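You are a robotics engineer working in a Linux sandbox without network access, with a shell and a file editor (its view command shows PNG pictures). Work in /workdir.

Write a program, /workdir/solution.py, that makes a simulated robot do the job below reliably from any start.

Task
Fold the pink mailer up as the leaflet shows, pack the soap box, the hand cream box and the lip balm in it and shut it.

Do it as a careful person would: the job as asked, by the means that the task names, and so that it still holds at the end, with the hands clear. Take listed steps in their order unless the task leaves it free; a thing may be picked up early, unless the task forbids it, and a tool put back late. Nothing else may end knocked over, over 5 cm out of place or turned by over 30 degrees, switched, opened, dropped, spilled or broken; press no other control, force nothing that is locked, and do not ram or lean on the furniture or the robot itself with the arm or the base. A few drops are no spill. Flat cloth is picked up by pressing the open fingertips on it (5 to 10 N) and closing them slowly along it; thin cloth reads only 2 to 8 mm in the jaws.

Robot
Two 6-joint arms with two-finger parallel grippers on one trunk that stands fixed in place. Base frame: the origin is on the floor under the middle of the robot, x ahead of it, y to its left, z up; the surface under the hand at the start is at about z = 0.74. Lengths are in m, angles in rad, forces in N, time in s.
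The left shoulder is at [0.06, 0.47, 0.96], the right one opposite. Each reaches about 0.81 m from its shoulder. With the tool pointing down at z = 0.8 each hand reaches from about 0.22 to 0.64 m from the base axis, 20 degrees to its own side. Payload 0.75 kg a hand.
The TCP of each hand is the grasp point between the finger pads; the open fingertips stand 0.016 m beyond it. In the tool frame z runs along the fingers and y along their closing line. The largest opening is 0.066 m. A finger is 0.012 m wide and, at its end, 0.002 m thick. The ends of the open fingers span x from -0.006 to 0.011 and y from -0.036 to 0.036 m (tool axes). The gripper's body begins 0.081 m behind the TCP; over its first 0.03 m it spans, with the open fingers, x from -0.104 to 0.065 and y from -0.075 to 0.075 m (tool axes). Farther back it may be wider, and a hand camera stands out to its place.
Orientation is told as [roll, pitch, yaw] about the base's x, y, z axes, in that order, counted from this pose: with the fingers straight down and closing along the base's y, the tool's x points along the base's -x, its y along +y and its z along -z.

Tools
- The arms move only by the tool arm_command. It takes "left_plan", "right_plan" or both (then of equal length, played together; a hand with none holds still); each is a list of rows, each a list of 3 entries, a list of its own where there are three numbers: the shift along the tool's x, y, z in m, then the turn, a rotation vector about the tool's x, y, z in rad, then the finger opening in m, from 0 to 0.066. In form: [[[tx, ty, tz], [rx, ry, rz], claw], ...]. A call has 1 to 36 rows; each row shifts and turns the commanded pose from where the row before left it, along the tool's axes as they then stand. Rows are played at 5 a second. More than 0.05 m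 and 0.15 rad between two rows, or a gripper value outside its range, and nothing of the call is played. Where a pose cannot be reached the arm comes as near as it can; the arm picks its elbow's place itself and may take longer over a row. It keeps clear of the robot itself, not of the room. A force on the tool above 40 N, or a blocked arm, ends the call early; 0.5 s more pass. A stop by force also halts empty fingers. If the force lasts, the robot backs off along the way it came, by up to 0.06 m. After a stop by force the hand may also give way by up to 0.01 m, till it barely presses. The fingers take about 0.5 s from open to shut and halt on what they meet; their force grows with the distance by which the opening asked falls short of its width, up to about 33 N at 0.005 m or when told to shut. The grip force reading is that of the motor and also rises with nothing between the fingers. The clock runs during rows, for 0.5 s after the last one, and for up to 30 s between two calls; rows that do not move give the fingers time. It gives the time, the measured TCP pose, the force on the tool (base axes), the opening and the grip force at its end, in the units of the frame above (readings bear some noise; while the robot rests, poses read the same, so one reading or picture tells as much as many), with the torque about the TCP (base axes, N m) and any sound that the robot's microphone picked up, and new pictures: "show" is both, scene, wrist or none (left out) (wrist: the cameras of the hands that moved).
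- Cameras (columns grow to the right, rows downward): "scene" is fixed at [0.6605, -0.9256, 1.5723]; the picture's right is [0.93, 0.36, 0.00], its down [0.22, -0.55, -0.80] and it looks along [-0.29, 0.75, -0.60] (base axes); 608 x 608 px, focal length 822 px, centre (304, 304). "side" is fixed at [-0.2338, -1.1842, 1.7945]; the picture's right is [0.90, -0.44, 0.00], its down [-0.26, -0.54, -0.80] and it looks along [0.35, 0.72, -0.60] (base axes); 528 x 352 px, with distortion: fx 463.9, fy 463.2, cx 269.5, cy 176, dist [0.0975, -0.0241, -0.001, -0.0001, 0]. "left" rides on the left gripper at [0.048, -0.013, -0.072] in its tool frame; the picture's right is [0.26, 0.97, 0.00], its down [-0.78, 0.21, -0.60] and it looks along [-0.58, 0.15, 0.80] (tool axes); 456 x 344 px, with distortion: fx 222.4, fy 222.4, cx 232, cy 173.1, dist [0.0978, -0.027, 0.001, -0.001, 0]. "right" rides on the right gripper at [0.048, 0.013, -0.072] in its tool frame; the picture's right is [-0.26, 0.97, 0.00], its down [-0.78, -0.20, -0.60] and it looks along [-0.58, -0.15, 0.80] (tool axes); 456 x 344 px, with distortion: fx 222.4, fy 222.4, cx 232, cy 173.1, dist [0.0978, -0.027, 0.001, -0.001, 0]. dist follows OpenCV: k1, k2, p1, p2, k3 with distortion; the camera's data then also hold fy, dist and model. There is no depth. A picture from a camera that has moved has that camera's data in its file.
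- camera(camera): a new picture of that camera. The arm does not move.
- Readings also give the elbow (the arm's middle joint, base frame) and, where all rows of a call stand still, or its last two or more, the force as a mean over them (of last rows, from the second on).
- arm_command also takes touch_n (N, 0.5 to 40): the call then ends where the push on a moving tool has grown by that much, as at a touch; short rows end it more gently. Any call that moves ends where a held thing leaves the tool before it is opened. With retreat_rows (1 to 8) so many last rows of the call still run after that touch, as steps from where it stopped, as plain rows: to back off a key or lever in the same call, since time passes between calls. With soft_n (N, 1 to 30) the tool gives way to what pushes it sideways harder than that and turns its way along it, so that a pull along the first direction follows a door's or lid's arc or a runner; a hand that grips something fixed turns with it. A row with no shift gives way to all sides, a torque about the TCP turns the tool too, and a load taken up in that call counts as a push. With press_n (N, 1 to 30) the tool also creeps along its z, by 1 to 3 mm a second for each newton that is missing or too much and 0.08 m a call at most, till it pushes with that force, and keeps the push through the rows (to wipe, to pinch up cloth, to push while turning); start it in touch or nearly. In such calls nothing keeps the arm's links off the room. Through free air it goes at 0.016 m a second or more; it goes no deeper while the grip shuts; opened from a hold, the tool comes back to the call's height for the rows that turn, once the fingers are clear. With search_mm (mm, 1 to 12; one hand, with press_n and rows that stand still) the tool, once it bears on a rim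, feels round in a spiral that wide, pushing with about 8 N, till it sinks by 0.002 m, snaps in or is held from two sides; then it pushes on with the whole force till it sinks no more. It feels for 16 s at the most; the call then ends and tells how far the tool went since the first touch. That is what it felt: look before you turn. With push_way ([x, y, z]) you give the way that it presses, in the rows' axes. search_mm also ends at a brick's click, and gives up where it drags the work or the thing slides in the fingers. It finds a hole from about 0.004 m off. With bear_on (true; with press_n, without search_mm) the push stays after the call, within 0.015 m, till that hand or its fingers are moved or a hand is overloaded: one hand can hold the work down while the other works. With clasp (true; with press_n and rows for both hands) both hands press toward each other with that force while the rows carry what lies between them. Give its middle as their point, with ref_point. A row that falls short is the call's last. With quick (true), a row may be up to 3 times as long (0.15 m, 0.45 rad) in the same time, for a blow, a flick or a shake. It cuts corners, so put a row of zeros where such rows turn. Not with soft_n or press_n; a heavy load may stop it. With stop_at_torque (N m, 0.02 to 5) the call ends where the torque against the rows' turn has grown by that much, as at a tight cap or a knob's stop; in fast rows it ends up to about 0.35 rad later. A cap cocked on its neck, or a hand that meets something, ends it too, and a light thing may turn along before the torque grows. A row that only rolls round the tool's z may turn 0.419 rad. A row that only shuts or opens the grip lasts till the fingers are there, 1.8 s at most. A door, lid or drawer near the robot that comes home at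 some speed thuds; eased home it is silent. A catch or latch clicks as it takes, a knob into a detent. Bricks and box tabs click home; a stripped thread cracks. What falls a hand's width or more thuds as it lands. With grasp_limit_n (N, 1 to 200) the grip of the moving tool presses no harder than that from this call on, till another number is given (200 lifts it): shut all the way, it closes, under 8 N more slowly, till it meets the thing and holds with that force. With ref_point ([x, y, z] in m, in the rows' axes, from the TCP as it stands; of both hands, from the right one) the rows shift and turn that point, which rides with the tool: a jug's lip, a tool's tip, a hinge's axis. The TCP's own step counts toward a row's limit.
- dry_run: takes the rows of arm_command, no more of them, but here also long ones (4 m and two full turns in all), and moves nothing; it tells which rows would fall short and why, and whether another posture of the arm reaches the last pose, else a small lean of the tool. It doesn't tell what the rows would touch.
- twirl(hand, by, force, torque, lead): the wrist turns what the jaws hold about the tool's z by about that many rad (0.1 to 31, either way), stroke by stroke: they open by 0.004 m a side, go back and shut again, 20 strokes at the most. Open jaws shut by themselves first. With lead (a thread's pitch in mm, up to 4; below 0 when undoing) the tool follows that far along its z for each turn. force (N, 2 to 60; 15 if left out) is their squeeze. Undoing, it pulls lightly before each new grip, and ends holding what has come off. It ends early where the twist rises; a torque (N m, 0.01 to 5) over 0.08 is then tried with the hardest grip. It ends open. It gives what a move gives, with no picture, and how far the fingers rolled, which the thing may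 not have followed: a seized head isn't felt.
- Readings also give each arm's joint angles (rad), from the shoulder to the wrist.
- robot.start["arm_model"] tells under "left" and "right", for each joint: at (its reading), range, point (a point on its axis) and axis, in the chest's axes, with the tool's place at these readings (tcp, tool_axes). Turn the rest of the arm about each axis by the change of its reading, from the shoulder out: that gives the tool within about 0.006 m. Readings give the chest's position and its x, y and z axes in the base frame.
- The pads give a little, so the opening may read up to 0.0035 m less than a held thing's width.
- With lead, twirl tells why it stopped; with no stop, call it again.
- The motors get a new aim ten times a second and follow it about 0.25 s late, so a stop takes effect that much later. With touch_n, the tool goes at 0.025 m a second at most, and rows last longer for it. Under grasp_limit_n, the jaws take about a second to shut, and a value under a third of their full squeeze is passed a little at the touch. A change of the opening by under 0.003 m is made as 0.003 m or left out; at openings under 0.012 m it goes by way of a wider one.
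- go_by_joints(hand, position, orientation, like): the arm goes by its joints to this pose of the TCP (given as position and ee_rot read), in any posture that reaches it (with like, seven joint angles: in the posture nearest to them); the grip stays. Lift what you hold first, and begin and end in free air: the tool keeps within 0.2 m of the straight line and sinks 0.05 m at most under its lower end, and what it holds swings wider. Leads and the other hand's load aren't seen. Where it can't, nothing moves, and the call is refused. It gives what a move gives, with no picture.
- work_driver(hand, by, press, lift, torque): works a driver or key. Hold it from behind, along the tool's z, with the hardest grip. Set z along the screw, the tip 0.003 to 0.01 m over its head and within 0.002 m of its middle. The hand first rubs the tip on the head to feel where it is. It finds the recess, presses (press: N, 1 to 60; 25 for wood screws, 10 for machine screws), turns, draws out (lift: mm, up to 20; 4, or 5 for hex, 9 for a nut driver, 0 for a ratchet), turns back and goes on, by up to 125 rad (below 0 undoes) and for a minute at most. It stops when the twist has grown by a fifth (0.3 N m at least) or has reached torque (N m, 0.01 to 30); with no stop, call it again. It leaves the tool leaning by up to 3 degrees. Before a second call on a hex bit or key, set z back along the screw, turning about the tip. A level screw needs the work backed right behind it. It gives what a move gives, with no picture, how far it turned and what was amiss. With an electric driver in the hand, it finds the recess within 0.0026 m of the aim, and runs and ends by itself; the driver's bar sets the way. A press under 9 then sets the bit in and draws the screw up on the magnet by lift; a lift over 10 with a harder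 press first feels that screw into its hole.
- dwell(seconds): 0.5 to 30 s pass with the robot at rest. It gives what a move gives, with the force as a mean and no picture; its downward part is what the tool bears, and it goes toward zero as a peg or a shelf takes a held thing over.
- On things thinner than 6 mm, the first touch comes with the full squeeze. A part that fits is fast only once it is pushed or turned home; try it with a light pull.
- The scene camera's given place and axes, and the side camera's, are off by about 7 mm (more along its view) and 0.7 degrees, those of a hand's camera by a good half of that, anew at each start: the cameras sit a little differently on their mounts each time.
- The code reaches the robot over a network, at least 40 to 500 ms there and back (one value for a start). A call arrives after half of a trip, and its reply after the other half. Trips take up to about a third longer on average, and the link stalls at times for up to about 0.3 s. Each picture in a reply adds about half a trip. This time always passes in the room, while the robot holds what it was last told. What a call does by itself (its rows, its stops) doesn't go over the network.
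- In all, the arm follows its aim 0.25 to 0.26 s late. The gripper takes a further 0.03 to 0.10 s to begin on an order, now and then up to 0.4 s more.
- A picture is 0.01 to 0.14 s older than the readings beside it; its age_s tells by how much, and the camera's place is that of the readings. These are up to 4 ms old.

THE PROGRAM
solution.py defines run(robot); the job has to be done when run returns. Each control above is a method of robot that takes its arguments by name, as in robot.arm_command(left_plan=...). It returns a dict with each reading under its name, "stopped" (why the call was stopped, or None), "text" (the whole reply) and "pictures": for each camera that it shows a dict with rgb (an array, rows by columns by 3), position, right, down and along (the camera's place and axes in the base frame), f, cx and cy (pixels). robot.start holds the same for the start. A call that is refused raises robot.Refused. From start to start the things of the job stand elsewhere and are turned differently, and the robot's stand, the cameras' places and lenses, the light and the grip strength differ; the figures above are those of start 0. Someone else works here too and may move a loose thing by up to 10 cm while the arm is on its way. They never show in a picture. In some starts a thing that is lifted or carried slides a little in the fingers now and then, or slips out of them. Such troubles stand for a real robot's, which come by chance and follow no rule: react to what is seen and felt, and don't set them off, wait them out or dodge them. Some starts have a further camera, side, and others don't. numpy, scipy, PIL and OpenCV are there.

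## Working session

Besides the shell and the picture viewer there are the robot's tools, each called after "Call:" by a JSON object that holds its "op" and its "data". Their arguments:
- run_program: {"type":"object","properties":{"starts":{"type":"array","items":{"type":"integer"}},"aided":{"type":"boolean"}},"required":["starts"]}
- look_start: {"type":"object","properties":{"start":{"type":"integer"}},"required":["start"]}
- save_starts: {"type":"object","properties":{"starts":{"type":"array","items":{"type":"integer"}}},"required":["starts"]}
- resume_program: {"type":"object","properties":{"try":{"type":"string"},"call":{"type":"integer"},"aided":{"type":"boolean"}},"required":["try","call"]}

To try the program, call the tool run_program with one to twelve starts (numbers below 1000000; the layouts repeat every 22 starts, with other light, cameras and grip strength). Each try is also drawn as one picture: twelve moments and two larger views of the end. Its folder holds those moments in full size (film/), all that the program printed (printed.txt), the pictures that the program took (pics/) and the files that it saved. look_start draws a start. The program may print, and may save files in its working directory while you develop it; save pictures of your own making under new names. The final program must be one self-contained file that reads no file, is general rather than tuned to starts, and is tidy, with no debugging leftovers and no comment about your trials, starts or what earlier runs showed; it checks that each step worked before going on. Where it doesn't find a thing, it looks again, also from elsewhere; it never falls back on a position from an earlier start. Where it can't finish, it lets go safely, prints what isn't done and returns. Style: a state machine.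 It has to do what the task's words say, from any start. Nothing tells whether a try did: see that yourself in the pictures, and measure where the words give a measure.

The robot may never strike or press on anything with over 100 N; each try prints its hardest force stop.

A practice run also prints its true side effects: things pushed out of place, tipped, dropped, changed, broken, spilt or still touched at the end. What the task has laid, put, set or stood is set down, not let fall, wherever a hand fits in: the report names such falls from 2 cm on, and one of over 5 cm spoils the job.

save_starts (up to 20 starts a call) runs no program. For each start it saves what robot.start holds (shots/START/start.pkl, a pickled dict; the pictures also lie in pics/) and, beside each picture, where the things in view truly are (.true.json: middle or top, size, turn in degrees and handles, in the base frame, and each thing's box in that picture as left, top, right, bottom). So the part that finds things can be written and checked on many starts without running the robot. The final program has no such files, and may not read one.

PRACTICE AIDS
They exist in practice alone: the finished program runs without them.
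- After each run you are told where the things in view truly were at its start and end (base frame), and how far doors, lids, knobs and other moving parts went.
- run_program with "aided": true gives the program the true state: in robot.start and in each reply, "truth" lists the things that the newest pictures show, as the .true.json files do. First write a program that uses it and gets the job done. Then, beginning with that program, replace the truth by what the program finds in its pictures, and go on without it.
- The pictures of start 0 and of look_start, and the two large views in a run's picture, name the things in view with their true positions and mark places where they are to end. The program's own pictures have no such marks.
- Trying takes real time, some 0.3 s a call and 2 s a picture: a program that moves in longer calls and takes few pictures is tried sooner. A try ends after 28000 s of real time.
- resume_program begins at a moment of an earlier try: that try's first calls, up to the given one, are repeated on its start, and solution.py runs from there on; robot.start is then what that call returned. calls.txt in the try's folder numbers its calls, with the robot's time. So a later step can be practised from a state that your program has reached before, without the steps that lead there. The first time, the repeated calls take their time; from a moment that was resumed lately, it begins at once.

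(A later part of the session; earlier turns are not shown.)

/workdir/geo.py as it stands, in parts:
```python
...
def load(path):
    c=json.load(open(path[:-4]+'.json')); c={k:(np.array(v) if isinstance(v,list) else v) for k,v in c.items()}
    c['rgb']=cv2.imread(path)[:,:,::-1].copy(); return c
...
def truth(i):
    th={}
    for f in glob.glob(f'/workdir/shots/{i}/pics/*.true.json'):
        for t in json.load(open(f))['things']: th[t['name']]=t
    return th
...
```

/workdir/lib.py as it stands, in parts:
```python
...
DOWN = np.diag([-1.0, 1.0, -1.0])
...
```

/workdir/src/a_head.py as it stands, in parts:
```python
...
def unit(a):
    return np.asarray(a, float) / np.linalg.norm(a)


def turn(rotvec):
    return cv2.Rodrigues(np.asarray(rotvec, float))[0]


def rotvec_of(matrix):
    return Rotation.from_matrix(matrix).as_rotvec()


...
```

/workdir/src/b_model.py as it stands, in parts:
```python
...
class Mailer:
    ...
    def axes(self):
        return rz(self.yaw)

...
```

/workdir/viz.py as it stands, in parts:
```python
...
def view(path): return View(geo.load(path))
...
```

```bash
cd /workdir && cat src/a_head.py src/b_model.py src/c_vision.py build.py geo.py viz.py
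```

```text
import cv2
import numpy as np
from scipy.spatial.transform import Rotation

TABLE = 0.74
SIDE = {'left': 1, 'right': -1}
DOWN = np.diag([-1.0, 1.0, -1.0])


def vec(*values):
    return np.array(values, float)


def unit(a):
    return np.asarray(a, float) / np.linalg.norm(a)


def turn(rotvec):
    return cv2.Rodrigues(np.asarray(rotvec, float))[0]


def rotvec_of(matrix):
    return Rotation.from_matrix(matrix).as_rotvec()


def rx(degrees):
    return turn(vec(np.radians(degrees), 0, 0))


def ry(degrees):
    return turn(vec(0, np.radians(degrees), 0))


def rz(degrees):
    return turn(vec(0, 0, np.radians(degrees)))
# ---------------------------------------------------------------- the mailer
# Mailer frame: origin on the table under the middle of the base, u toward the
# lid, v to the left, w up. Outlines are in mm on the flat blank.

CARD = 0.003
HALF_DEPTH, HALF_WIDTH, HEIGHT = 0.0565, 0.0983, 0.063


def mirrored(half):
    return half + [(u, -v) for u, v in half[::-1]]


def make_panels():
    """name: (parent, point on the hinge, hinge axis, outline)"""
    panels = {
        'base': (None, (0, 0), (1, 0), mirrored([(-56.5, 98.3), (56.5, 98.3)])),
        'front': ('base', (-56.5, 0), (0, 1), mirrored([(-109, 3), (-112, 8), (-119, 10), (-119, 95), (-56.5, 95)])),
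        'back': ('base', (56.5, 0), (0, -1), mirrored([(56.5, 95), (119.4, 95)])),
        'lid': ('back', (119.4, 0), (0, -1), mirrored([(119.4, 87.5), (229.1, 87.5)])),
        'tuck': ('lid', (229.1, 0), (0, -1), mirrored([(229.1, 86), (266, 86), (273, 84.6), (279, 80.7),
                                                      (283, 75), (284.5, 68)])),
    }
    ear = [(60, 95), (60, 142), (63, 145), (103, 145), (116, 122), (118, 95)]
    sides = {
        'front ear': ('front', 95, [(-u, v) for u, v in ear]),
        'back ear': ('back', 95, ear),
        'outer': ('base', 98.3, [(-56.5, 98.3), (-56.5, 161.3), (56.5, 161.3), (56.5, 98.3)]),
        'top': ('{} outer', 161.3, [(-53, 161.3), (-53, 168.3), (53, 168.3), (53, 161.3)]),
        'inner': ('{} top', 168.3, [(-53, 168.3), (-50.5, 229), (-39, 229), (-38, 232), (-22, 232), (-21, 229),
                                    (21, 229), (22, 232), (38, 232), (39, 229), (50.5, 229), (53, 168.3)]),
        'wing': ('lid', 87.5, [(121, 87.5), (123, 98), (131, 111), (145, 124), (170, 140), (199, 141), (220, 87.5)]),
    }
    for hand, s in SIDE.items():
        for name, (parent, v0, outline) in sides.items():
            panels[f'{hand} {name}'] = (parent.format(hand), (0, s * v0), (s, 0), [(u, s * v) for u, v in outline])
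    return {name: (parent, vec(*point, 0) / 1000, vec(*axis, 0), np.array([(u, v, 0) for u, v in outline]) / 1000)
            for name, (parent, point, axis, outline) in panels.items()}


PANELS = make_panels()


class Mailer:
    """Where the mailer lies (x, y in m, yaw in degrees) and how far each crease is folded (degrees)."""

    def __init__(self, x, y, yaw, folds=None):
        self.x, self.y, self.yaw = x, y, yaw
        self.folds = dict.fromkeys(PANELS, 0.0) | (folds or {})

    def changed(self, **folds):
        return Mailer(self.x, self.y, self.yaw, self.folds | folds)

    @property
    def axes(self):
        return rz(self.yaw)

    def point(self, u, v=None, w=None):
        local = np.asarray(u, float) if v is None else vec(u, v, w)
        return vec(self.x, self.y, TABLE) + local @ self.axes.T

    def local(self, point):
        return (np.asarray(point) - vec(self.x, self.y, TABLE)) @ self.axes

    def frames(self):
        """For each panel (R, t), which carry its place on the flat blank into the base frame."""
        out = {}
        for name, (parent, point, axis, _) in PANELS.items():
            if parent is None:
                out[name] = self.axes, vec(self.x, self.y, TABLE + CARD / 2)
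            else:
                R, t = out[parent]
                fold = turn(axis * np.radians(self.folds[name]))
                out[name] = R @ fold, t + R @ (point - fold @ point)
        return out
# ---------------------------------------------------------------- pictures

class View:
    """A picture with its camera."""

    def __init__(self, picture):
        self.rgb = np.asarray(picture['rgb'])
        self.position = np.array(picture['position'], float)
        axes = np.array([picture['right'], picture['down'], picture['along']], float).T
        self.axes = Rotation.from_matrix(axes).as_matrix()
        self.focal = vec(picture['f'], picture.get('fy', picture['f']))
        self.centre = vec(picture['cx'], picture['cy'])
        self.dist = np.array(picture.get('dist', np.zeros(5)), float)
        smooth = cv2.GaussianBlur(self.rgb.astype(np.float32), (0, 0), 0.7)
        logs = np.log(smooth + 6)
        self.bright = smooth.max(axis=2)
        self.white = np.percentile(self.bright, 90)
        self.dark = self.bright < 0.3 * self.white
        magenta = logs[..., 0] + logs[..., 2] - 2 * logs[..., 1]
        warm = logs[..., 0] - logs[..., 2]
        grey = (self.bright > 0.55 * self.white) & (np.abs(magenta) < 0.2) & (np.abs(warm) < 0.4)
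        enough = grey.sum() > 500
        self.magenta = magenta - (np.median(magenta[grey]) if enough else 0)
        self.warm = warm - (np.median(warm[grey]) if enough else 0)
        self.pink = np.clip(self.magenta / 0.38, 0, 1).astype(np.float32)

    def project(self, points, pose=None):
        position, axes = pose or (self.position, self.axes)
        q = (points - position) @ axes
        depth = np.maximum(q[..., 2], 1e-3)
        x, y = q[..., 0] / depth, q[..., 1] / depth
        k1, k2, p1, p2, k3 = self.dist
        r2 = np.minimum(x * x + y * y, 2.5)
        gain = 1 + r2 * (k1 + r2 * (k2 + r2 * k3))
        lens = np.stack([x * gain + 2 * p1 * x * y + p2 * (r2 + 2 * x * x) * (r2 < 2.5),
                         y * gain + 2 * p2 * x * y + p1 * (r2 + 2 * y * y) * (r2 < 2.5)], -1)
        return np.clip(lens * self.focal + self.centre, -2e4, 2e4)

    def inside(self, pixels, margin=0):
        rows, cols = self.pink.shape
        return ((pixels[..., 0] >= margin) & (pixels[..., 0] <= cols - 1 - margin)
                & (pixels[..., 1] >= margin) & (pixels[..., 1] <= rows - 1 - margin))


def sample(image, pixels):
    grid = np.asarray(pixels, np.float32)
    flat = grid.reshape(-1, grid.shape[-2], 2)
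    values = cv2.remap(np.asarray(image, np.float32), flat, None, cv2.INTER_LINEAR, borderMode=cv2.BORDER_REPLICATE)
    return values.reshape(grid.shape[:-1])


def make_rims(spacing=0.004):
    """Points along the outline of every panel, on both faces, with the outline's direction."""
    rims = {}
    for name, (_, _, _, outline) in PANELS.items():
        points, ways = [], []
        for a, b in zip(outline, np.roll(outline, -1, axis=0)):
            count = max(1, round(np.linalg.norm(b - a) / spacing))
            points += [a + (b - a) * (i + 0.5) / count for i in range(count)]
            ways += [unit(b - a)] * count
        half = vec(0, 0, CARD / 2)
        rims[name] = np.vstack([points + half, points - half]), np.vstack([ways, ways])
    return rims


RIMS = make_rims()


def rim_points(mailer):
    frames = mailer.frames()
    return np.vstack([RIMS[name][0] @ R.T + t for name, (R, t) in frames.items()])


def draw_mailer(view, mailer, pose=None, names=PANELS, scale=2):
    """The mailer's silhouette as the view would show it, at a multiple of the picture's size."""
    position, axes = pose or (view.position, view.axes)
    mask = np.zeros((view.pink.shape[0] * scale, view.pink.shape[1] * scale), np.uint8)
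    frames = mailer.frames()
    for name in names:
        R, t = frames[name]
        outline = PANELS[name][3]
        steps = np.linspace(0, 1, 8, endpoint=False)[None, :, None]
        dense = (outline[:, None] + (np.roll(outline, -1, axis=0) - outline)[:, None] * steps).reshape(-1, 3)
        for w in (-CARD / 2, 0, CARD / 2):
            points = (dense + vec(0, 0, w)) @ R.T + t
            points = points[(points - position) @ axes[:, 2] > 0.01]
            if len(points) > 2:
                pixels = (view.project(points, pose) + 0.5) * scale - 0.5
                cv2.fillPoly(mask, [np.round(pixels * 8).astype(np.int32)], 1, shift=3)
    return mask


def match_edges(view, mailer, pose, reach):
    """Pairs the model's silhouette with the nearest pink-to-bare steps of the picture.

    Gives the indices of the rim points, their outward normals, the pixels found and the number of points tried.
    """
    position, axes = pose
    points = rim_points(mailer)
    ways = np.vstack([RIMS[name][1] @ R.T for name, (R, _) in mailer.frames().items()])
    pixels = view.project(points, pose)
    along = view.project(points + 0.001 * ways, pose) - pixels
    normals = along[:, ::-1] * [1, -1] / (np.linalg.norm(along, axis=1, keepdims=True) + 1e-9)
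    mask = draw_mailer(view, mailer, pose)
    offsets = vec(-3, -1.0, 1.0, 3)[None, :, None]
    cover = sample(mask, (pixels[:, None] + offsets * normals[:, None] + 0.5) * 2 - 0.5) > 0.5
    outward = cover[:, :2].all(1) & ~cover[:, 2:].any(1)
    inward = cover[:, 2:].all(1) & ~cover[:, :2].any(1)
    normals[inward] *= -1
    index = np.flatnonzero((outward | inward) & view.inside(pixels, 4) & ((points - position) @ axes[:, 2] > 0.02))
    if len(index) == 0:
        return index, normals[index], pixels[index], 0
    pixels, normals = pixels[index], normals[index]
    steps = np.arange(-reach - 4, reach + 4.1, 1.0)
    line = pixels[:, None] + steps[None, :, None] * normals[:, None]
    pink = sample(view.pink, line)
    blind = (sample(view.dark, line) > 0.5) | ~view.inside(line)
    n = len(steps) - 8

    def mean(values, shifts):
        return sum(values[:, 4 + k:4 + k + n] for k in shifts) / len(shifts)

    step = mean(pink, (-3, -2, -1)) - mean(pink, (1, 2, 3))
    usable = (mean(blind * 1.0, (-4, -3, 3, 4)) == 0) & (step > 0.45)
    score = np.where(usable, step - 0.3 * np.abs(steps[4:-4]) / max(reach, 6), -1)
    best, rows = score.argmax(1), np.arange(len(index))
    found = score[rows, best] > 0
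    window = pink[rows[:, None], best[:, None] + np.arange(1, 8)]
    high, low = window[:, :2].mean(1), window[:, -2:].mean(1)
    share = np.clip((window - low[:, None]) / np.maximum(high - low, 0.2)[:, None], 0, 1)
    shift = steps[best + 4] + share.sum(1) - 3.5
    tried = (~blind[:, reach + 1] & ~blind[:, reach + 7]).sum()
    return index[found], normals[found], (pixels + shift[:, None] * normals)[found], int(tried)


def refine(views, state_of, sigmas, reaches=(24, 16, 10, 6, 4, 3), start=None):
    """Fits parameters (with Gaussian priors about zero) so that the model's silhouette meets the pictures'.

    state_of(parameters) gives the mailer and one camera pose for each view. Gives the parameters,
    their standard errors, the number of silhouette points that agree and their share of those in sight.
    """
    sigmas = np.asarray(sigmas, float)
    p = np.zeros(len(sigmas)) if start is None else np.array(start, float)
    errors, agree, share = sigmas, 0, 0.0
    for reach in reaches:
        mailer, poses = state_of(p)
        matches = [match_edges(view, mailer, pose, reach) for view, pose in zip(views, poses)]

        def residuals(q):
            model, cameras = state_of(q)
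            points = rim_points(model)
            return np.concatenate([((view.project(points[index], pose) - found) * normals).sum(1)
                                   for view, pose, (index, normals, found, _) in zip(views, cameras, matches)])

        r = residuals(p)
        if len(r) < 8:
            continue
        jacobian = np.stack([(residuals(p + np.eye(len(p))[i] * sigmas[i] * 0.01) - r) / 0.01
                             for i in range(len(p))], 1)
        move = np.zeros(len(p))
        for scale in (reach / 2, reach / 3, reach / 4, reach / 5):
            weights = 0.3 / (1 + ((r + jacobian @ move) / max(scale, 0.8)) ** 2) ** 2 / max(scale, 1)
            normal = jacobian.T @ (jacobian * weights[:, None]) + np.eye(len(p))
            move = -np.linalg.solve(normal, jacobian.T @ (weights * r) + p / sigmas)
        p = p + move * sigmas
        errors = np.sqrt(np.diag(np.linalg.inv(normal))) * sigmas
        agree = int((np.abs(r + jacobian @ move) < 1.5).sum())
        share = agree / max(sum(m[3] for m in matches), 1)
    return p, errors, agree, share
import glob,sys
parts=[open(f).read().rstrip('\n') for f in sorted(glob.glob('/workdir/src/[a-z]_*.py'))]
open('/workdir/lib.py','w').write('\n\n\n'.join(parts)+'\n')
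import numpy as np, cv2, json, glob
def load(path):
    c=json.load(open(path[:-4]+'.json')); c={k:(np.array(v) if isinstance(v,list) else v) for k,v in c.items()}
    c['rgb']=cv2.imread(path)[:,:,::-1].copy(); return c
def proj(c,P):
    Q=(np.asarray(P,float)-c['position'])@np.array([c['right'],c['down'],c['along']]).T
    x=Q[...,0]/Q[...,2]; y=Q[...,1]/Q[...,2]
    if 'dist' in c:
        k1,k2,p1,p2,k3=c['dist']; r2=np.minimum(x*x+y*y,2.5); g=1+k1*r2+k2*r2*r2+k3*r2**3
        x,y=x*g+2*p1*x*y+p2*(r2+2*x*x), y*g+p1*(r2+2*y*y)+2*p2*x*y
    u=np.stack([c['f']*x+c['cx'],c.get('fy',c['f'])*y+c['cy']],-1); u[Q[...,2]<=0]=-1e4
    return u
def truth(i):
    th={}
    for f in glob.glob(f'/workdir/shots/{i}/pics/*.true.json'):
        for t in json.load(open(f))['things']: th[t['name']]=t
    return th
def rect(c,org,ex,ey,nx,ny,res):
    X,Y=np.meshgrid(np.arange(nx)*res,np.arange(ny)*res)
    P=np.array(org)+X[...,None]*np.array(ex)+Y[...,None]*np.array(ey)
    u=proj(c,P).astype(np.float32)
    return cv2.remap(c['rgb'],u[...,0],u[...,1],cv2.INTER_CUBIC)
from lib import *
import geo
def view(path): return View(geo.load(path))
def overlay(v,m,pose=None,s=2):
    im=cv2.resize(v.rgb[:,:,::-1],None,fx=s,fy=s,interpolation=cv2.INTER_CUBIC)
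    pos,ax=pose or (v.position,v.axes)
    for n,(R,t) in m.frames().items():
        o=PANELS[n][3]; st=np.linspace(0,1,8,endpoint=False)[None,:,None]
        P=((o[:,None]+(np.roll(o,-1,0)-o)[:,None]*st).reshape(-1,3)+[0,0,CARD/2])@R.T+t
        if ((P-pos)@ax[:,2]).min()<0.01: continue
        cv2.polylines(im,[np.round(((v.project(P,pose)+0.5)*s-0.5)*8).astype(np.int32)],True,(0,255,0),1,cv2.LINE_AA,3)
    return im
def grid(ims,out,cols=3):
    H=max(i.shape[0] for i in ims); ims=[np.pad(i,((0,H-i.shape[0]),(0,0),(0,0))) for i in ims]
    rows=[np.hstack(ims[i:i+cols]) for i in range(0,len(ims),cols)]; W=max(r.shape[1] for r in rows)
    cv2.imwrite(out,np.vstack([np.pad(r,((0,0),(0,W-r.shape[1]),(0,0))) for r in rows]))
```

View /workdir/start0/pics/000_scene.png

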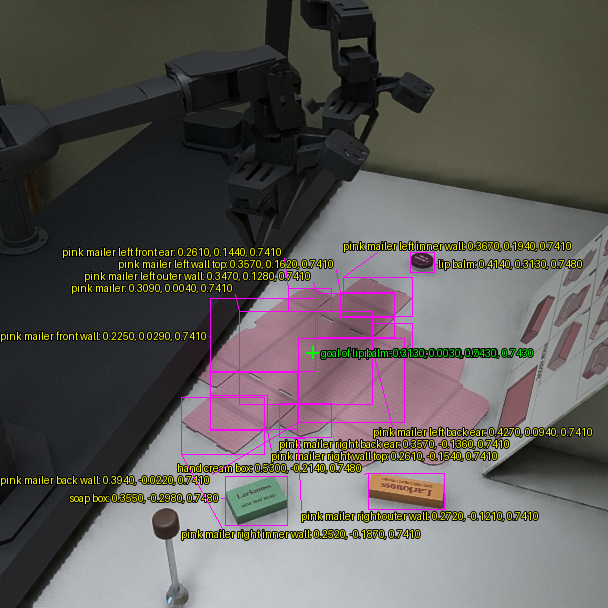

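```bash
cd /workdir && cat solution.py && cat t1.py && ls v runs && cat shots/9/pics/000_scene.true.json | head -c 3000
```

```text
import sys; sys.path.insert(0,'/workdir')
from dev import *
def run(robot):
    b=Bot(robot); C=V(0.342,0.004,0.74)
    b.go('right',V(0.3,-0.3,1.05),R0)
    rng=np.random.default_rng(0)
    for h,s in (('left',1),('right',-1)):
        for p,R in [(V(0.36,0.15*s,0.92),ry(25)),(V(0.40,0.05*s,0.92),ry(20)),(V(0.28,0.02*s,0.93),ry(25)),(V(0.33,0.17*s,0.84),ry(25)),(V(0.48,0.12*s,0.85),ry(10)),
                    (V(0.34,0.2*s,0.86),rx(-35*s)),(V(0.34,0.1*s,0.86),rx(-50*s)),(V(0.3,0.12*s,0.9),rz(-60*s))]:
            b.go(h,p,R@R0,0.066,show='wrist')
        for i in range(25):
            b.go(h,V(0.36,0.15*s,0.88)+rng.uniform(-1,1,3)*V(0.05,0.08,0.05),rx(-25*s+rng.uniform(-20,20))@ry(rng.uniform(-20,20))@rz(rng.uniform(-30,30))@R0)
        b.go(h,V(0.3,0.3*s,1.05),R0)
    # the right hand seen by the left camera
    b.go('left',V(0.33,0.12,0.95),rx(-75)@R0)
    for R,g in ((R0,0.066),(R0,0.0),(rz(-90)@R0,0.0),(rz(-90)@R0,0.066)):
        b.go('right',V(0.36,-0.08,0.86),R,g,hold=3); b.look('left'); b.look('scene')
    b.save()
from viz import *
import glob,pickle,time
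np.set_printoptions(precision=1,suppress=True,linewidth=200)
m=Mailer(0.3422,0.0043,0.35)
fs=sorted(glob.glob('runs/012_start9/pics/0[0-5]*_[lr]*.png'))[2:]
acc=0;wt=0; out=[]
res=0.0003; U,Vv=np.meshgrid(0.30-np.arange(1450)*res,0.245-np.arange(850)*res,indexing='ij')
for f in fs:
    v=view(f); t=time.time()
    st=lambda p:(m,[(v.position+p[:3],turn(p[3:])@v.axes)])
    p,e,a,sh=refine([v],st,[0.01]*3+[0.05]*3,(30,24,16,10,6,4,3,3))
    print(f[-14:],p[:3]*1000,np.degrees(p[3:]),e[:3]*1000,a,round(sh,2),round(time.time()-t,2))
    pose=st(p)[1][0]; out.append((f,pose))
    s=1 if 'left' in f else -1
    P=m.point(np.stack([U,Vv*s,U*0+0.003],-1)); px=v.project(P,pose).astype(np.float32)
    im=cv2.remap(v.rgb,px,None,cv2.INTER_CUBIC).astype(float)
    w=v.inside(px,2)*(cv2.remap(cv2.dilate(v.dark.astype(np.uint8),np.ones((5,5)))*cv2.dilate(cv2.erode(v.dark.astype(np.uint8),np.ones((5,5))),np.ones((15,15))),px,None,cv2.INTER_NEAREST)==0)*((pose[0][2]-0.74)/np.linalg.norm(P-pose[0],axis=-1)**2)**6
    acc=acc+im*w[...,None]; wt=wt+w
pickle.dump(out,open('v/poses.pkl','wb'))
im=np.clip(acc/(wt[...,None]+1e-9)*1.3,0,255).astype(np.uint8)[:,:,::-1].copy()
for n in PANELS:
    o=PANELS[n][3]; cv2.polylines(im,[np.round(np.c_[(0.245-o[:,1])/res,(0.3-o[:,0])/res]).astype(np.int32)],True,(0,255,0),1)
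cv2.imwrite('v/a.png',cv2.rotate(im,cv2.ROTATE_90_CLOCKWISE))
runs:
003_start9
004_start9
005_start9
006_start9
007_start9
008_start9
009_start9
010_start9
011_start9
012_start9

v:
a.png
leaf.png
poses.pkl
scenes0.png
scenes1.png
scenes2.png
scenes3.png
{"time_s": 0.0, "things": [{"name": "pink mailer", "centre": [0.342, 0.004, 0.741], "size": [0.196, 0.113, 0.003], "yaw": -90.0, "tilt": 0, "foot_top_z": [0.74, 0.743], "box": [237, 279, 337, 399]}, {"name": "soap box", "centre": [0.456, -0.199, 0.748], "size": [0.068, 0.044, 0.017], "yaw": -177.0, "tilt": 0, "foot_top_z": [0.74, 0.757], "box": [210, 446, 275, 504]}, {"name": "pink mailer inside", "top": [0.346, 0.005, 0.743], "size": [0.152, 0.086], "yaw": -90.0}, {"name": "hand cream box", "centre": [0.344, -0.295, 0.748], "size": [0.095, 0.028, 0.017], "yaw": 63.0, "tilt": 0, "foot_top_z": [0.74, 0.757], "box": [81, 458, 164, 515]}, {"name": "lip balm", "centre": [0.6, 0.242, 0.748], "size": [0.042, 0.042, 0.016], "yaw": 17.0, "tilt": 0, "foot_top_z": [0.74, 0.756], "box": [485, 293, 515, 320]}, {"name": "caddy handle", "centre": [0.375, -0.405, 0.812], "size": [0.028, 0.028, 0.144], "yaw": -180.0, "tilt": 0, "foot_top_z": [0.74, 0.884], "box": [26, 508, 87, 587]}, {"name": "pink mailer left outer wall", "centre": [0.342, 0.134, 0.741], "moves": "turns", "axis": [1.0, 0.01, 0.0], "pivot": [0.342, 0.103, 0.741], "now": -0.0, "shut_open": [90.0, 0.0], "box": [276, 255, 360, 309]}, {"name": "pink mailer left wall top", "centre": [0.341, 0.169, 0.741], "moves": "turns", "axis": [1.0, 0.01, 0.0], "pivot": [0.341, 0.166, 0.741], "now": 0.0, "shut_open": [90.0, 0.0], "box": [301, 254, 359, 283]}, {"name": "pink mailer left front ear", "centre": [0.255, 0.124, 0.741], "handles": [[0.259, 0.143, 0.741]], "moves": "turns", "axis":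 [1.0, 0.01, 0.0], "pivot": [0.253, 0.099, 0.741], "now": -0.0, "shut_open": [90.0, 0.0], "box": [245, 249, 291, 279]}, {"name": "pink mailer left inner wall", "centre": [0.341, 0.204, 0.741], "handles": [[0.341, 0.227, 0.741]], "moves": "turns", "axis": [1.0, 0.01, 0.0], "pivot": [0.341, 0.173, 0.741], "now": 0.0, "shut_open": [90.0, 0.0], "box": [303, 233, 378, 281]}, {"name": "pink mailer left back ear", "centre": [0.428, 0.125, 0.741], "handles": [[0.424, 0.144, 0.741]], "moves": "turns", "axis": [1.0, 0.01, 0.0], "pivot": [0.431, 0.1, 0.741], "now": 0.0, "shut_open": [90.0, 0.0], "box": [338, 291, 379, 327]}, {"name": "pink mailer right inner wall", "centre": [0.344, -0.195, 0.741], "handles": [[0.344, -0.218, 0.741]], "moves": "turns", "axis": [-1.0, -0.01, 0.0], "pivot": [0.343, -0.164, 0.741], "now": 0.0, "shut_open": [90.0, 0.0], "box": [134, 395, 225, 468]}, {"name": "pink mailer right wall top", "centre": [0.343, -0.16, 0.741], "moves": "turns", "axis": [-1.0, -0.01, 0.0], "pivot": [0.343, -0.157, 0.741], "now": 0.0, "shut_open": [90.0, 0.0], "box": [164, 392, 228, 433]}, {"name": "pink mailer front wall", "centre": [0.255, 0.004, 0.741], "moves": "turns", "axis": [-0.01, 1.0, 0.0], "pivot": [0.286, 0.004, 0.741], "now": 0.0, "shut_open": [90.0, 0.0], "box": [188, 264, 275, 350]}, {"name": "pink mailer right back ear", "centre": [0.43, -0.115, 0.741], "handles": [[0.426, -0.134, 0.741]], "moves": "turns", "axis": [-1
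```

View /workdir/v/leaf.png

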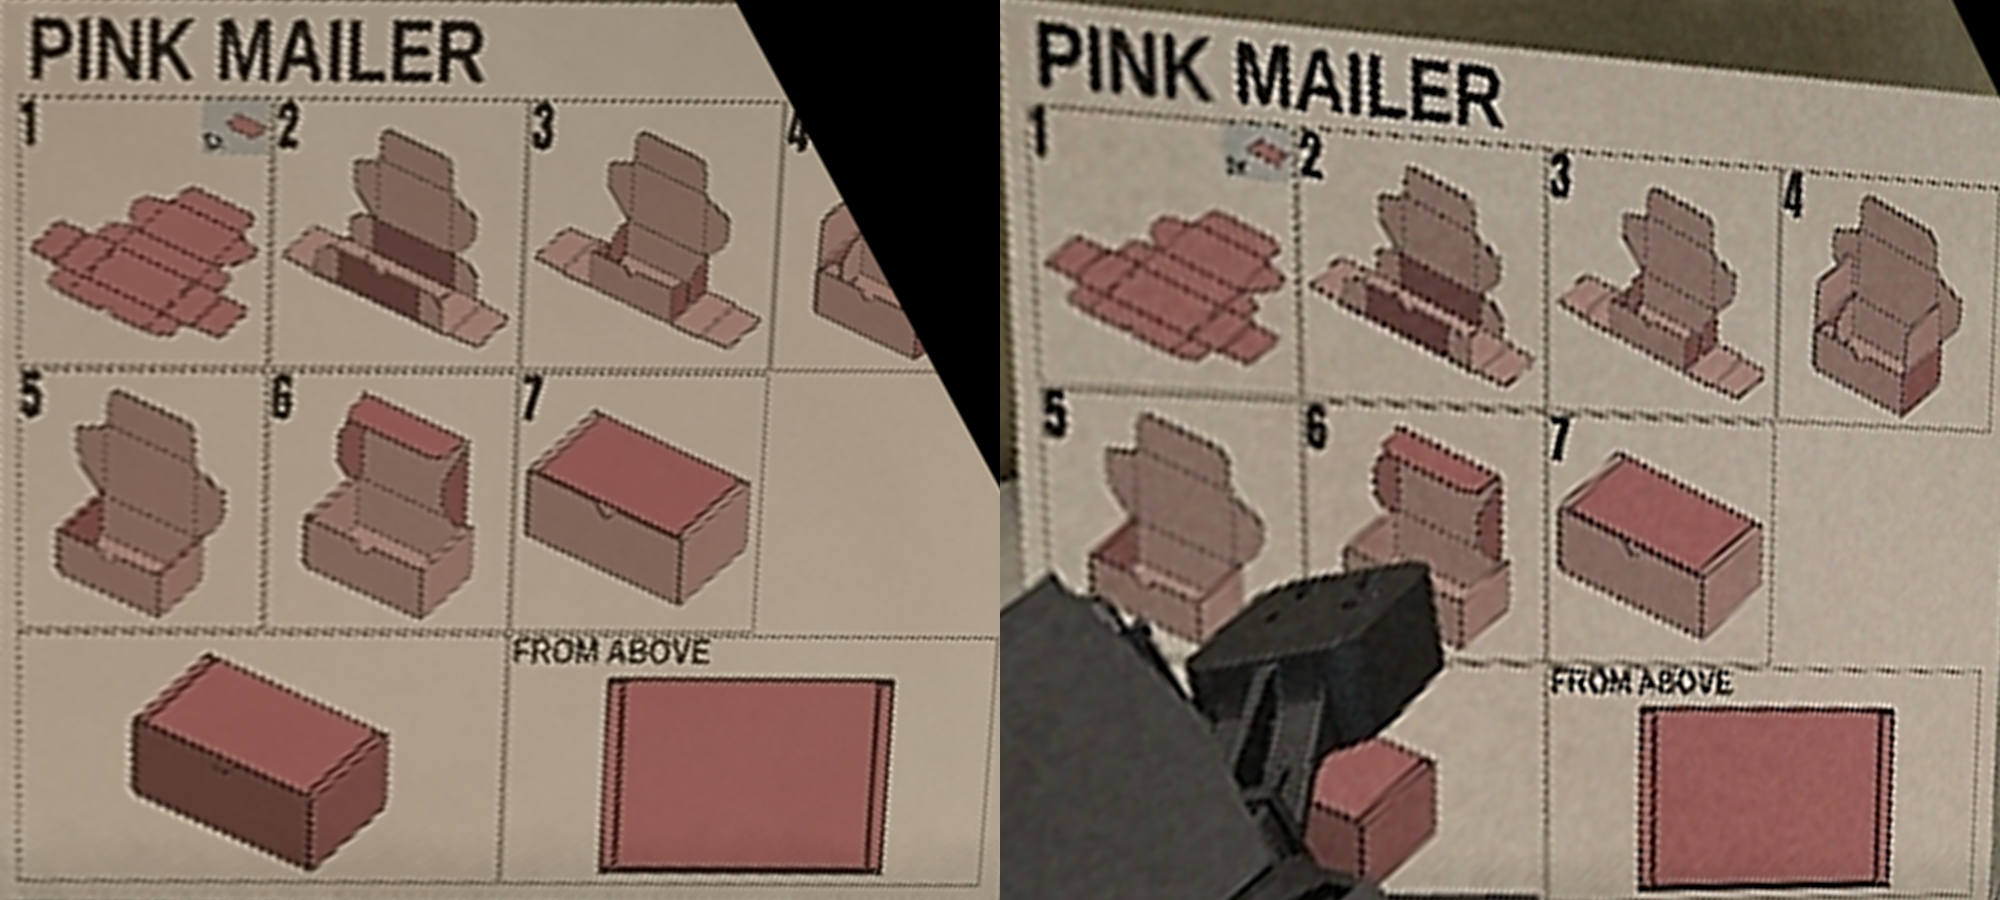

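```bash
cd /workdir && python3 -c "
import geo,numpy as np
T=geo.truth(9)
for n,t in T.items():
    print(n,{k:v for k,v in t.items() if k not in('name','box')})
"; python3 -c "
import pickle
s=pickle.load(open('/workdir/shots/9/start.pkl','rb'))
for k,v in s.items():
    if k not in('pictures','text'): print(k,v)
"; cat runs/011_start9/log.txt | head -60
```

```text
pink mailer {'centre': [0.342, 0.004, 0.741], 'size': [0.196, 0.113, 0.003], 'yaw': -90.0, 'tilt': 0, 'foot_top_z': [0.74, 0.743]}
soap box {'centre': [0.456, -0.199, 0.748], 'size': [0.068, 0.044, 0.017], 'yaw': -177.0, 'tilt': 0, 'foot_top_z': [0.74, 0.757]}
pink mailer inside {'top': [0.346, 0.005, 0.743], 'size': [0.152, 0.086], 'yaw': -90.0}
hand cream box {'centre': [0.344, -0.295, 0.748], 'size': [0.095, 0.028, 0.017], 'yaw': 63.0, 'tilt': 0, 'foot_top_z': [0.74, 0.757]}
lip balm {'centre': [0.6, 0.242, 0.748], 'size': [0.042, 0.042, 0.016], 'yaw': 17.0, 'tilt': 0, 'foot_top_z': [0.74, 0.756]}
caddy handle {'centre': [0.375, -0.405, 0.812], 'size': [0.028, 0.028, 0.144], 'yaw': -180.0, 'tilt': 0, 'foot_top_z': [0.74, 0.884]}
pink mailer left outer wall {'centre': [0.342, 0.134, 0.741], 'moves': 'turns', 'axis': [1.0, 0.01, 0.0], 'pivot': [0.342, 0.103, 0.741], 'now': -0.0, 'shut_open': [90.0, 0.0]}
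pink mailer left wall top {'centre': [0.341, 0.169, 0.741], 'moves': 'turns', 'axis': [1.0, 0.01, 0.0], 'pivot': [0.341, 0.166, 0.741], 'now': 0.0, 'shut_open': [90.0, 0.0]}
pink mailer left front ear {'centre': [0.255, 0.124, 0.741], 'handles': [[0.259, 0.143, 0.741]], 'moves': 'turns', 'axis': [1.0, 0.01, 0.0], 'pivot': [0.253, 0.099, 0.741], 'now': -0.0, 'shut_open': [90.0, 0.0]}
pink mailer left inner wall {'centre': [0.341, 0.204, 0.741], 'handles': [[0.341, 0.227, 0.741]], 'moves': 'turns', 'axis': [1.0, 0.01, 0.0], 'pivot': [0.341, 0.173, 0.741], 'now': 0.0, 'shut_open': [90.0, 0.0]}
pink mailer left back ear {'centre': [0.428, 0.125, 0.741], 'handles': [[0.424, 0.144, 0.741]], 'moves': 'turns', 'axis': [1.0, 0.01, 0.0], 'pivot': [0.431, 0.1, 0.741], 'now': 0.0, 'shut_open': [90.0, 0.0]}
pink mailer right inner wall {'centre': [0.344, -0.195, 0.741], 'handles': [[0.344, -0.218, 0.741]], 'moves': 'turns', 'axis': [-1.0, -0.01, 0.0], 'pivot': [0.343, -0.164, 0.741], 'now': 0.0, 'shut_open': [90.0, 0.0]}
pink mailer right wall top {'centre': [0.343, -0.16, 0.741], 'moves': 'turns', 'axis': [-1.0, -0.01, 0.0], 'pivot': [0.343, -0.157, 0.741], 'now': 0.0, 'shut_open': [90.0, 0.0]}
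pink mailer front wall {'centre': [0.255, 0.004, 0.741], 'moves': 'turns', 'axis': [-0.01, 1.0, 0.0], 'pivot': [0.286, 0.004, 0.741], 'now': 0.0, 'shut_open': [90.0, 0.0]}
pink mailer right back ear {'centre': [0.43, -0.115, 0.741], 'handles': [[0.426, -0.134, 0.741]], 'moves': 'turns', 'axis': [-1.0, -0.01, 0.0], 'pivot': [0.432, -0.09, 0.741], 'now': 0.0, 'shut_open': [90.0, 0.0]}
pink mailer back wall {'centre': [0.431, 0.005, 0.741], 'moves': 'turns', 'axis': [0.01, -1.0, 0.0], 'pivot': [0.399, 0.005, 0.741], 'now': -0.0, 'shut_open': [90.0, 0.0]}
stopped None
time_s 0.0
left_position [0.3317, 0.1233, 0.9877]
left_ee_rot [0.018, 0.014, -0.003]
left_wrist_force [-0.8, -0.1, -0.2]
left_moment [-0.01, 0.01, 0.0]
left_finger_gap 0.0659
left_grasp_force 0.2
left_joint angles [0.906, 0.307, 0.0, 1.4, 0.0, 1.457, 0.902]
left_elbow [0.1509, 0.3541, 1.2279]
right_position [0.4271, -0.259, 0.9907]
right_ee_rot [-0.01, 0.018, 0.004]
right_wrist_force [0.7, 0.5, 0.4]
right_moment [-0.03, -0.02, 0.01]
right_finger_gap 0.0659
right_grasp_force 0.1
right_joint angles [0.522, 0.246, 0.0, 1.478, 0.0, 1.436, 0.517]
right_elbow [0.1739, -0.405, 1.2359]
chest position [-0.0, -0.0001, 0.9601]
chest axes [[1.0, 0.0, 0.0], [0.0, 1.0, 0.0], [0.0, 0.0, 1.0]]
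arm_model {'left': {'at': [0.90635, 0.3077, 0.0, 1.39888, 0.00017, 1.45822, 0.90216], 'range': [[-3.05433, 3.05433], [-1.81514, 1.22173], [0.0, 0.0], [0.03491, 3.10669], [-3.05433, 3.05433], [-1.8326, 2.19911], [-3.05433, 3.05433]], 'point': [[0.06, 0.47, -0.048], [0.06, 0.47, 0.0], [0.06, 0.47, 0.0], [0.151, 0.3538, 0.2679], [0.2732, 0.1978, 0.2408], [0.3343, 0.1198, 0.2273], [0.3328, 0.1217, 0.1226]], 'axis': [[0.0, 0.0, -1.0], [0.7873, 0.6166, 0.0], [0.0, 0.0, 0.0], [0.7873, 0.6166, 0.0], [-0.6109, 0.7801, 0.1353], [0.7873, 0.6166, -0.0002], [0.0144, -0.0181, 0.9997]], 'slides': [False, False, False, False, False, False, False], 'tcp': [0.3315, 0.1234, 0.0276], 'tool_axes': [[-0.9999, 0.0034, 0.0137], [0.0037, 0.9998, 0.0181], [-0.0136, 0.0181, -0.9997]]}, 'right': {'at': [0.52116, 0.24662, 0.0, 1.47847, 0.0007, 1.4371, 0.51592], 'range': [[-3.05433, 3.05433], [-1.81514, 1.22173], [0.0, 0.0], [0.03491, 3.10669], [-3.05433, 3.05433], [-1.8326, 2.19911], [-3.05433, 3.05433]], 'point': [[0.06, -0.47, -0.0481], [0.06, -0.47, 0.0], [0.06, -0.47, 0.0], [0.1736, -0.4048, 0.2764], [0.345, -0.3064, 0.2457], [0.4307, -0.2572, 0.2303], [0.4288, -0.2582, 0.1256]], 'axis': [[0.0, 0.0, 1.0], [-0.4979, 0.8672, 0.0], [0.0, 0.0, 0.0], [-0.4979, 0.8672, 0.0], [0.8569, 0.492, -0.1537], [-0.4978, 0.8673, 0.0006], [-0.0182, -0.0097, -0.9998]], 'slides': [False, False, False, False, False, False, False], 'tcp': [0.4271, -0.2591, 0.0306], 'tool_axes': [[-0.9998, -0.0044, 0.0175], [-0.0045, 0.9999, -0.0097], [-0.0174, -0.0097, -0.9998]]}}
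#101 hold t=121.4 r pt [ 0.3567 -0.0826  0.7429] lag [-2.7 -3.4 -9.9] F [-3.5 -4.1 11.4] gap 0.0
#104 at100 t=124.9 l pt [0.3548 0.0989 0.7774] lag [ 1.2 -5.1  7.5] F [-0.4  0.8 -1.6] gap 0.0
   T: M [0.356, 0.002, 0.741] -91.0 tilt 0, left outer wall 98, left wall top -2, left inner wall 6
   T: M [0.356, 0.002, 0.741] -91.0 tilt 0, left wall top -2, left outer wall 65, left inner wall 6
#109 at150 t=157.0 l pt [0.3586 0.0667 0.7713] lag [-2.6 -6.1 -4.9] F [-2.5  6.6  7.5] gap 0.0
   T: M [0.356, 0.002, 0.741] -91.0 tilt 0, left wall top -2, left outer wall 141, left inner wall 6
   T: M [0.356, 0.002, 0.741] -91.0 tilt 0, left wall top -2, left outer wall 74, left inner wall 6
#114 at178 t=163.9 l pt [0.3652 0.0571 0.7708] lag [ -9.2  -4.6 -24.5] F [-9.7 17.2 27.1] gap 0.0
   T: M [0.362, -0.005, 0.741] -91.0 tilt 0, left wall top -2, left outer wall 143, left inner wall 6
   T: M [0.362, -0.005, 0.741] -91.0 tilt 0, left wall top -2, left outer wall 79, left inner wall 7
#120 at178 t=170.9 l pt [0.3634 0.0565 0.7683] lag [ -7.4  -4.1 -22. ] F [-11.8  18.   25.9] gap 0.0
   T: M [0.366, -0.01, 0.741] -92.0 tilt 0, left wall top -2, left outer wall 142, left inner wall 7
   T: M [0.366, -0.01, 0.741] -92.0 tilt 0, left wall top -2, left outer wall 85, left inner wall 7
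```

```bash
cd /workdir && cat > t2.py <<'EOF'
from viz import *
import pickle,json
from scipy.optimize import least_squares
np.set_printoptions(precision=2,suppress=True,linewidth=200)
hist=pickle.load(open('runs/012_start9/hist.pkl','rb'))
st=pickle.load(open('shots/9/start.pkl','rb'))
poses=pickle.load(open('v/poses.pkl','rb'))
def fk(h,q):
    m=st['arm_model'][h]; R=np.eye(3); t=np.zeros(3); ax=[];pt=[]
    for i in (0,1,3,4,5,6):
        a=R@unit(m['axis'][i]); p=R@np.array(m['point'][i])+t; ax.append(a); pt.append(p+[0,0,.96])
        T=turn(a*(q[i]-m['at'][i])); R,t=T@R,T@(t-p)+p
    return R@np.array(m['tcp'])+t+[0,0,.96], R@np.array(m['tool_axes']).T, np.array(ax),np.array(pt)
for h in ('left','right'):
    D=[]
    for f,pose in poses:
        if h not in f: continue
        n=int(f.split('/')[-1][:3]); r=[e for e in hist if e['n']==n][0]['r']; v=view(f)
        q=r[h+'_joint angles']; p,R,ax,pt=fk(h,q)
        Rr=Rotation.from_euler('xyz',r[h+'_ee_rot']).as_matrix()@DOWN; pr=np.array(r[h+'_position'])
        print(n,np.array(q),'fk-read',(p-pr)*1000,np.degrees(rotvec_of(R@Rr.T)),'cam err',(pose[0]-v.position)*1000,np.degrees(rotvec_of(pose[1]@v.axes.T)))
        D.append((v,pose,pr,Rr,ax,pt))
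    def res(x,full=False):
        out=[]
        for v,pose,pr,Rr,ax,pt in D:
            w=x[:6]@ax; dp=sum(x[i]*np.cross(ax[i],v.position-pt[i]) for i in range(6))+x[12:15]
            out.append(np.r_[(v.position+dp+Rr@x[6:9]-pose[0])*1000,np.degrees(rotvec_of(turn(w)@turn(Rr@x[9:12])@v.axes@pose[1].T))])
        out=np.array(out)
        return out if full else np.r_[(out/[1,1,1,.25,.25,.25]).ravel(),x[:6]/.04,x[6:9]/.003,x[9:12]/.005,x[12:15]/0.003]
    x=least_squares(res,np.zeros(15)).x
    print(h,'dq',np.degrees(x[:6]),'mount',x[6:9]*1000,np.degrees(x[9:12]),'shift',x[12:]*1000); print(res(x,True))
EOF
python3 t2.py
```

```text
2 [0.7  0.56 0.   1.28 0.27 1.64 0.68] fk-read [-0.46 -0.22  0.14] [-0.04  0.1  -0.05] cam err [ 0.32 -1.26 -0.64] [-0.66 -0.49 -1.27]
3 [0.79 1.1  0.   0.27 0.28 2.02 0.89] fk-read [ 0.47  0.23 -0.11] [ 0.01 -0.09  0.04] cam err [-0.78  2.71  0.05] [-1.12 -0.42 -2.08]
4 [0.98 0.76 0.   0.92 0.36 1.72 0.98] fk-read [-0.29  0.18  0.07] [-0.    0.05 -0.07] cam err [1.46 3.11 1.1 ] [-1.45  0.06 -1.83]
6 [0.66 0.93 0.   0.78 0.12 1.57 0.64] fk-read [ 0.15  0.24 -0.01] [-0.06 -0.04 -0.01] cam err [ 2.33 -4.62 -1.29] [ 0.34  0.04 -1.58]
7 [ 0.52  0.2   0.    2.19  0.95  0.66 -0.24] fk-read [-0.28 -0.11  0.23] [-0.04 -0.02 -0.11] cam err [-0.09  1.55 -4.33] [-0.5  -0.72 -0.63]
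8 [ 0.65  0.35  0.    2.09  1.47  0.65 -0.58] fk-read [-0.01  0.2  -0.25] [ 0.05 -0.01 -0.03] cam err [ 2.39  4.42 -4.33] [-0.91 -1.62 -1.51]
10 [0.56 0.54 0.   1.8  1.07 0.91 0.14] fk-read [0.17 0.43 0.21] [-0.02  0.04  0.05] cam err [ 0.57  2.35 -5.22] [-0.93 -2.03 -0.83]
11 [ 0.62  0.41  0.    1.65  0.26  1.22 -0.01] fk-read [ 0.33 -0.32  0.26] [-0.02 -0.18 -0.11] cam err [ 5.33 -2.14  0.95] [-1.04  0.37 -1.93]
left dq [ 0.64 -0.18 -0.2   0.32  0.19 -0.02] mount [-2.89  4.81 -5.44] [ 0.17 -0.3   1.12] shift [ 1.19 -1.11 -7.14]
[[ 1.75  1.2   0.06 -0.34  0.25 -0.3 ]
 [ 1.03 -2.57  0.03  0.21  0.2   0.31]
 [-0.99 -2.09 -1.34  0.45 -0.19  0.2 ]
 [-1.02  4.64  1.74 -1.1  -0.28 -0.12]
 [ 1.17 -0.67  2.32 -0.1  -0.26 -0.64]
 [-0.33 -1.97 -0.97  0.24  0.48  0.49]
 [-0.28  0.48  0.58  0.21  0.95 -0.26]
 [-1.46  1.1  -1.63  0.11 -0.66  0.4 ]]
46 [0.9  0.34 0.   1.67 0.07 0.81 0.5 ] fk-read [ 0.03 -0.12  0.09] [-0.08  0.04  0.  ] cam err [ 4.1   1.08 -3.87] [-3.53  0.59 -2.16]
47 [ 0.53  0.33  0.    2.04  1.29  0.6  -0.17] fk-read [-0.22 -0.07  0.18] [ 0.04 -0.05 -0.03] cam err [-1.68  0.5  -8.87] [-4.37  0.49 -2.5 ]
49 [0.45 0.44 0.   1.85 0.75 0.9  0.25] fk-read [0.31 0.02 0.07] [-0.06 -0.12  0.08] cam err [ 6.21 -0.77 -4.39] [-3.47  0.08 -1.79]
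50 [0.86 0.29 0.   1.92 0.32 0.46 0.64] fk-read [-0.27 -0.38 -0.62] [-0.05  0.05  0.05] cam err [ 5.45  2.25 -2.92] [-3.68  1.37 -1.44]
51 [ 0.62 -0.06  0.    2.23  0.4   0.44  0.1 ] fk-read [-0.11  0.05  0.08] [-0.04 -0.01  0.13] cam err [ 5.28 -5.39 -6.7 ] [-0.76  1.11 -3.88]
53 [0.78 0.34 0.   1.58 0.11 1.13 0.49] fk-read [-0.05 -0.14  0.27] [-0.03  0.03  0.02] cam err [ 1.86  1.31 -3.09] [-0.55  2.66 -0.2 ]
54 [ 0.75  0.2   0.    2.33  1.65  0.2  -0.65] fk-read [0.1  0.46 0.73] [ 0.18  0.05 -0.11] cam err [-0.09  2.69 -1.39] [0.08 2.81 0.37]
55 [0.48 0.41 0.   1.63 0.74 1.21 0.45] fk-read [0.44 0.17 0.62] [ 0.08 -0.08 -0.09] cam err [ 4.11  0.56 -2.31] [-2.47  0.15 -2.27]
right dq [-1.78  2.51 -0.72 -0.68  0.05 -0.42] mount [ 2.42 -0.21 -2.38] [ 0.65 -0.26  0.6 ] shift [-6.95  8.72  9.52]
[[ 0.59  0.36 -0.29  1.23 -0.33  0.3 ]
 [ 6.08 -0.43  1.02  2.44  0.98  0.96]
 [-0.74  1.76 -0.96  1.54  1.34  0.37]
 [-3.06 -1.83 -0.54  1.34 -0.73 -0.31]
 [-2.66  2.56 -0.62 -1.2  -0.1   2.  ]
 [ 0.3  -1.91  2.42 -1.8  -2.19 -1.51]
 [ 0.47 -0.75 -2.03 -2.19 -1.72 -1.92]
 [-0.21 -0.73 -0.05  0.41  1.18  0.82]]
```

```bash
cd /workdir && cat >> t2.py <<'EOF'
print('-----')
for h in ('left','right'):
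    for f,pose in poses:
        if h not in f: continue
        n=int(f.split('/')[-1][:3]); r=[e for e in hist if e['n']==n][0]['r']; v=view(f); r0=[e for e in hist if e['n']<n][-1]['r']
        q=r[h+'_joint angles']; p,R,ax,pt=fk(h,q)
        J=np.array([np.r_[np.cross(ax[i],v.position-pt[i]),ax[i]] for i in range(6)]).T
        dq=np.linalg.solve(J,np.r_[pose[0]-v.position,rotvec_of(pose[1]@v.axes.T)])
        com=p+R@[-0.01,0,-0.11]
        tau=[ax[i]@np.cross(com-pt[i],[0,0,-8]) for i in range(6)]
        print(n,'cam in tool',R.T@(v.position-p)*1000,'dq',np.degrees(dq),'tau',np.array(tau),'moved',np.delete(np.array(q)-r0[h+'_joint angles'],2))
EOF
python3 t2.py | sed -n '/-----/,$p'; head -20 runs/012_start9/calls.txt | cut -c1-150; cat runs/012_start9/log.txt | cut -c1-200 | head; cat runs/012_start9/pics/047_right.json
```

```text
-----
2 cam in tool [ 48.28 -13.57 -71.94] dq [ 0.22  0.27 -0.47 -0.18 -0.29 -1.19] tau [ 0.    3.82  2.14 -0.14 -0.18 -0.  ] moved [-0.21  0.25 -0.12  0.27  0.18 -0.23]
3 cam in tool [ 49.19 -14.07 -71.9 ] dq [-0.03 -4.42  8.76 -0.7  -4.7  -3.73] tau [ 0.    4.58  2.23 -0.12 -0.11 -0.  ] moved [ 0.1   0.54 -1.01  0.01  0.38  0.21]
4 cam in tool [ 48.36 -14.08 -71.87] dq [-0.31 -0.27  0.36  0.23 -0.41 -2.55] tau [ 0.    4.25  2.24 -0.19 -0.14 -0.  ] moved [ 0.18 -0.33  0.65  0.08 -0.29  0.09]
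6 cam in tool [170.88  32.71 -39.41] dq [ 0.76  2.69 -4.88 -0.36  2.5  -0.49] tau [ 0.    4.55  2.33 -0.03 -0.04  0.  ] moved [-0.05  0.35 -0.77 -0.17  0.21  0.05]
7 cam in tool [-102.81 -115.68   -7.43] dq [-0.62  1.    0.5   2.29 -0.63 -3.99] tau [ 0.    2.85  1.9  -0.22 -0.04  0.05] moved [-0.14 -0.73  1.41  0.84 -0.91 -0.88]
8 cam in tool [  48.77   31.23 -135.17] dq [-0.67  0.32  0.42  1.69  0.94 -4.43] tau [ 0.    3.22  1.94 -0.25 -0.25  0.06] moved [ 0.14  0.15 -0.1   0.52 -0.01 -0.33]
10 cam in tool [101.07  14.18 -64.7 ] dq [-0.16  0.18  0.27  1.1  -0.83 -3.27] tau [ 0.    3.56  1.92 -0.33 -0.19  0.05] moved [-0.4   0.22  0.11  1.07 -0.22  0.21]
11 cam in tool [ 86.51 -98.39 -61.54] dq [-0.02  1.7  -2.58  0.76  1.12 -2.12] tau [ 0.    3.5   2.12 -0.15 -0.03  0.02] moved [ 0.06 -0.13 -0.15 -0.81  0.3  -0.15]
46 cam in tool [   5.49  -30.74 -115.04] dq [ 0.06  1.84 -2.05 -3.51  3.12  4.15] tau [0.   3.72 2.47 0.   0.3  0.02] moved [ 0.27  0.11 -0.1   0.01 -0.19 -0.16]
47 cam in tool [ 68.5  158.82 -21.4 ] dq [ 1.14 -2.79  2.08 -6.62 -3.94  8.17] tau [ 0.    3.3   2.06 -0.23 -0.12  0.06] moved [-0.37 -0.01  0.37  1.22 -0.21 -0.67]
49 cam in tool [205.16 183.02 -24.68] dq [-0.54 -2.25  0.86 -4.81  0.14  5.35] tau [ 0.    3.39  1.93 -0.25 -0.06  0.04] moved [-0.09 -0.09  0.27 -0.15 -0.22  0.53]
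50 cam in tool [ 18.26 -38.84 -75.85] dq [ 0.13  2.18 -3.16 -7.03  3.79  7.69] tau [ 0.    3.45  2.31 -0.03  0.36  0.04] moved [ 0.41 -0.15  0.07 -0.43 -0.44  0.39]
51 cam in tool [-83.16  77.91  72.35] dq [ 1.63  0.12  0.15 -6.63 -0.78 10.77] tau [ 0.    2.76  2.43 -0.07  0.39  0.03] moved [-0.25 -0.35  0.31  0.08 -0.02 -0.54]
53 cam in tool [ 99.72 -70.99 -15.86] dq [-0.75  2.28 -2.02  1.57  2.13 -0.89] tau [ 0.    3.64  2.39 -0.03  0.13  0.01] moved [ 0.12 -0.18  0.07 -0.16  0.04 -0.34]
54 cam in tool [ 24.26  54.23 -64.31] dq [ -0.27   0.74  -1.06 -11.48   1.79  12.36] tau [ 0.    2.78  1.85 -0.04 -0.1   0.05] moved [-0.03 -0.15  0.74  1.54 -0.93 -1.15]
55 cam in tool [135.42 -28.68  -4.29] dq [-0.26 -0.29  0.1  -2.15 -0.76  3.23] tau [ 0.    3.6   2.21 -0.36 -0.08  0.04] moved [-0.27  0.21 -0.7  -0.91  1.    1.1 ]
1 1.6 s arm_command
2 3.0 s arm_command
3 4.7 s arm_command
4 6.5 s arm_command
5 8.6 s arm_command
6 10.5 s arm_command
7 12.4 s arm_command
8 13.9 s arm_command
9 17.1 s arm_command
10 20.6 s arm_command
11 23.1 s arm_command
12 24.9 s arm_command
13 26.3 s arm_command
14 28.0 s arm_command
15 29.4 s arm_command
16 30.8 s arm_command
17 32.5 s arm_command
18 34.8 s arm_command
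19 36.5 s arm_command
20 38.3 s arm_command
   T: 
   T: 
   T: 
   T: 
   T: 
   T: 
   T: 
   T: 
{"position": [0.3818, -0.0392, 1.0047], "right": [0.2425, 0.9655, -0.0952], "down": [0.932, -0.2047, 0.2991], "along": [0.2692, -0.1612, -0.9494], "f": 222.4, "cx": 232.0, "cy": 173.1, "fy": 222.4, "dist": [0.0978, -0.027, 0.001, -0.001, 0], "model": "radial", "age_s": 0.033}
```

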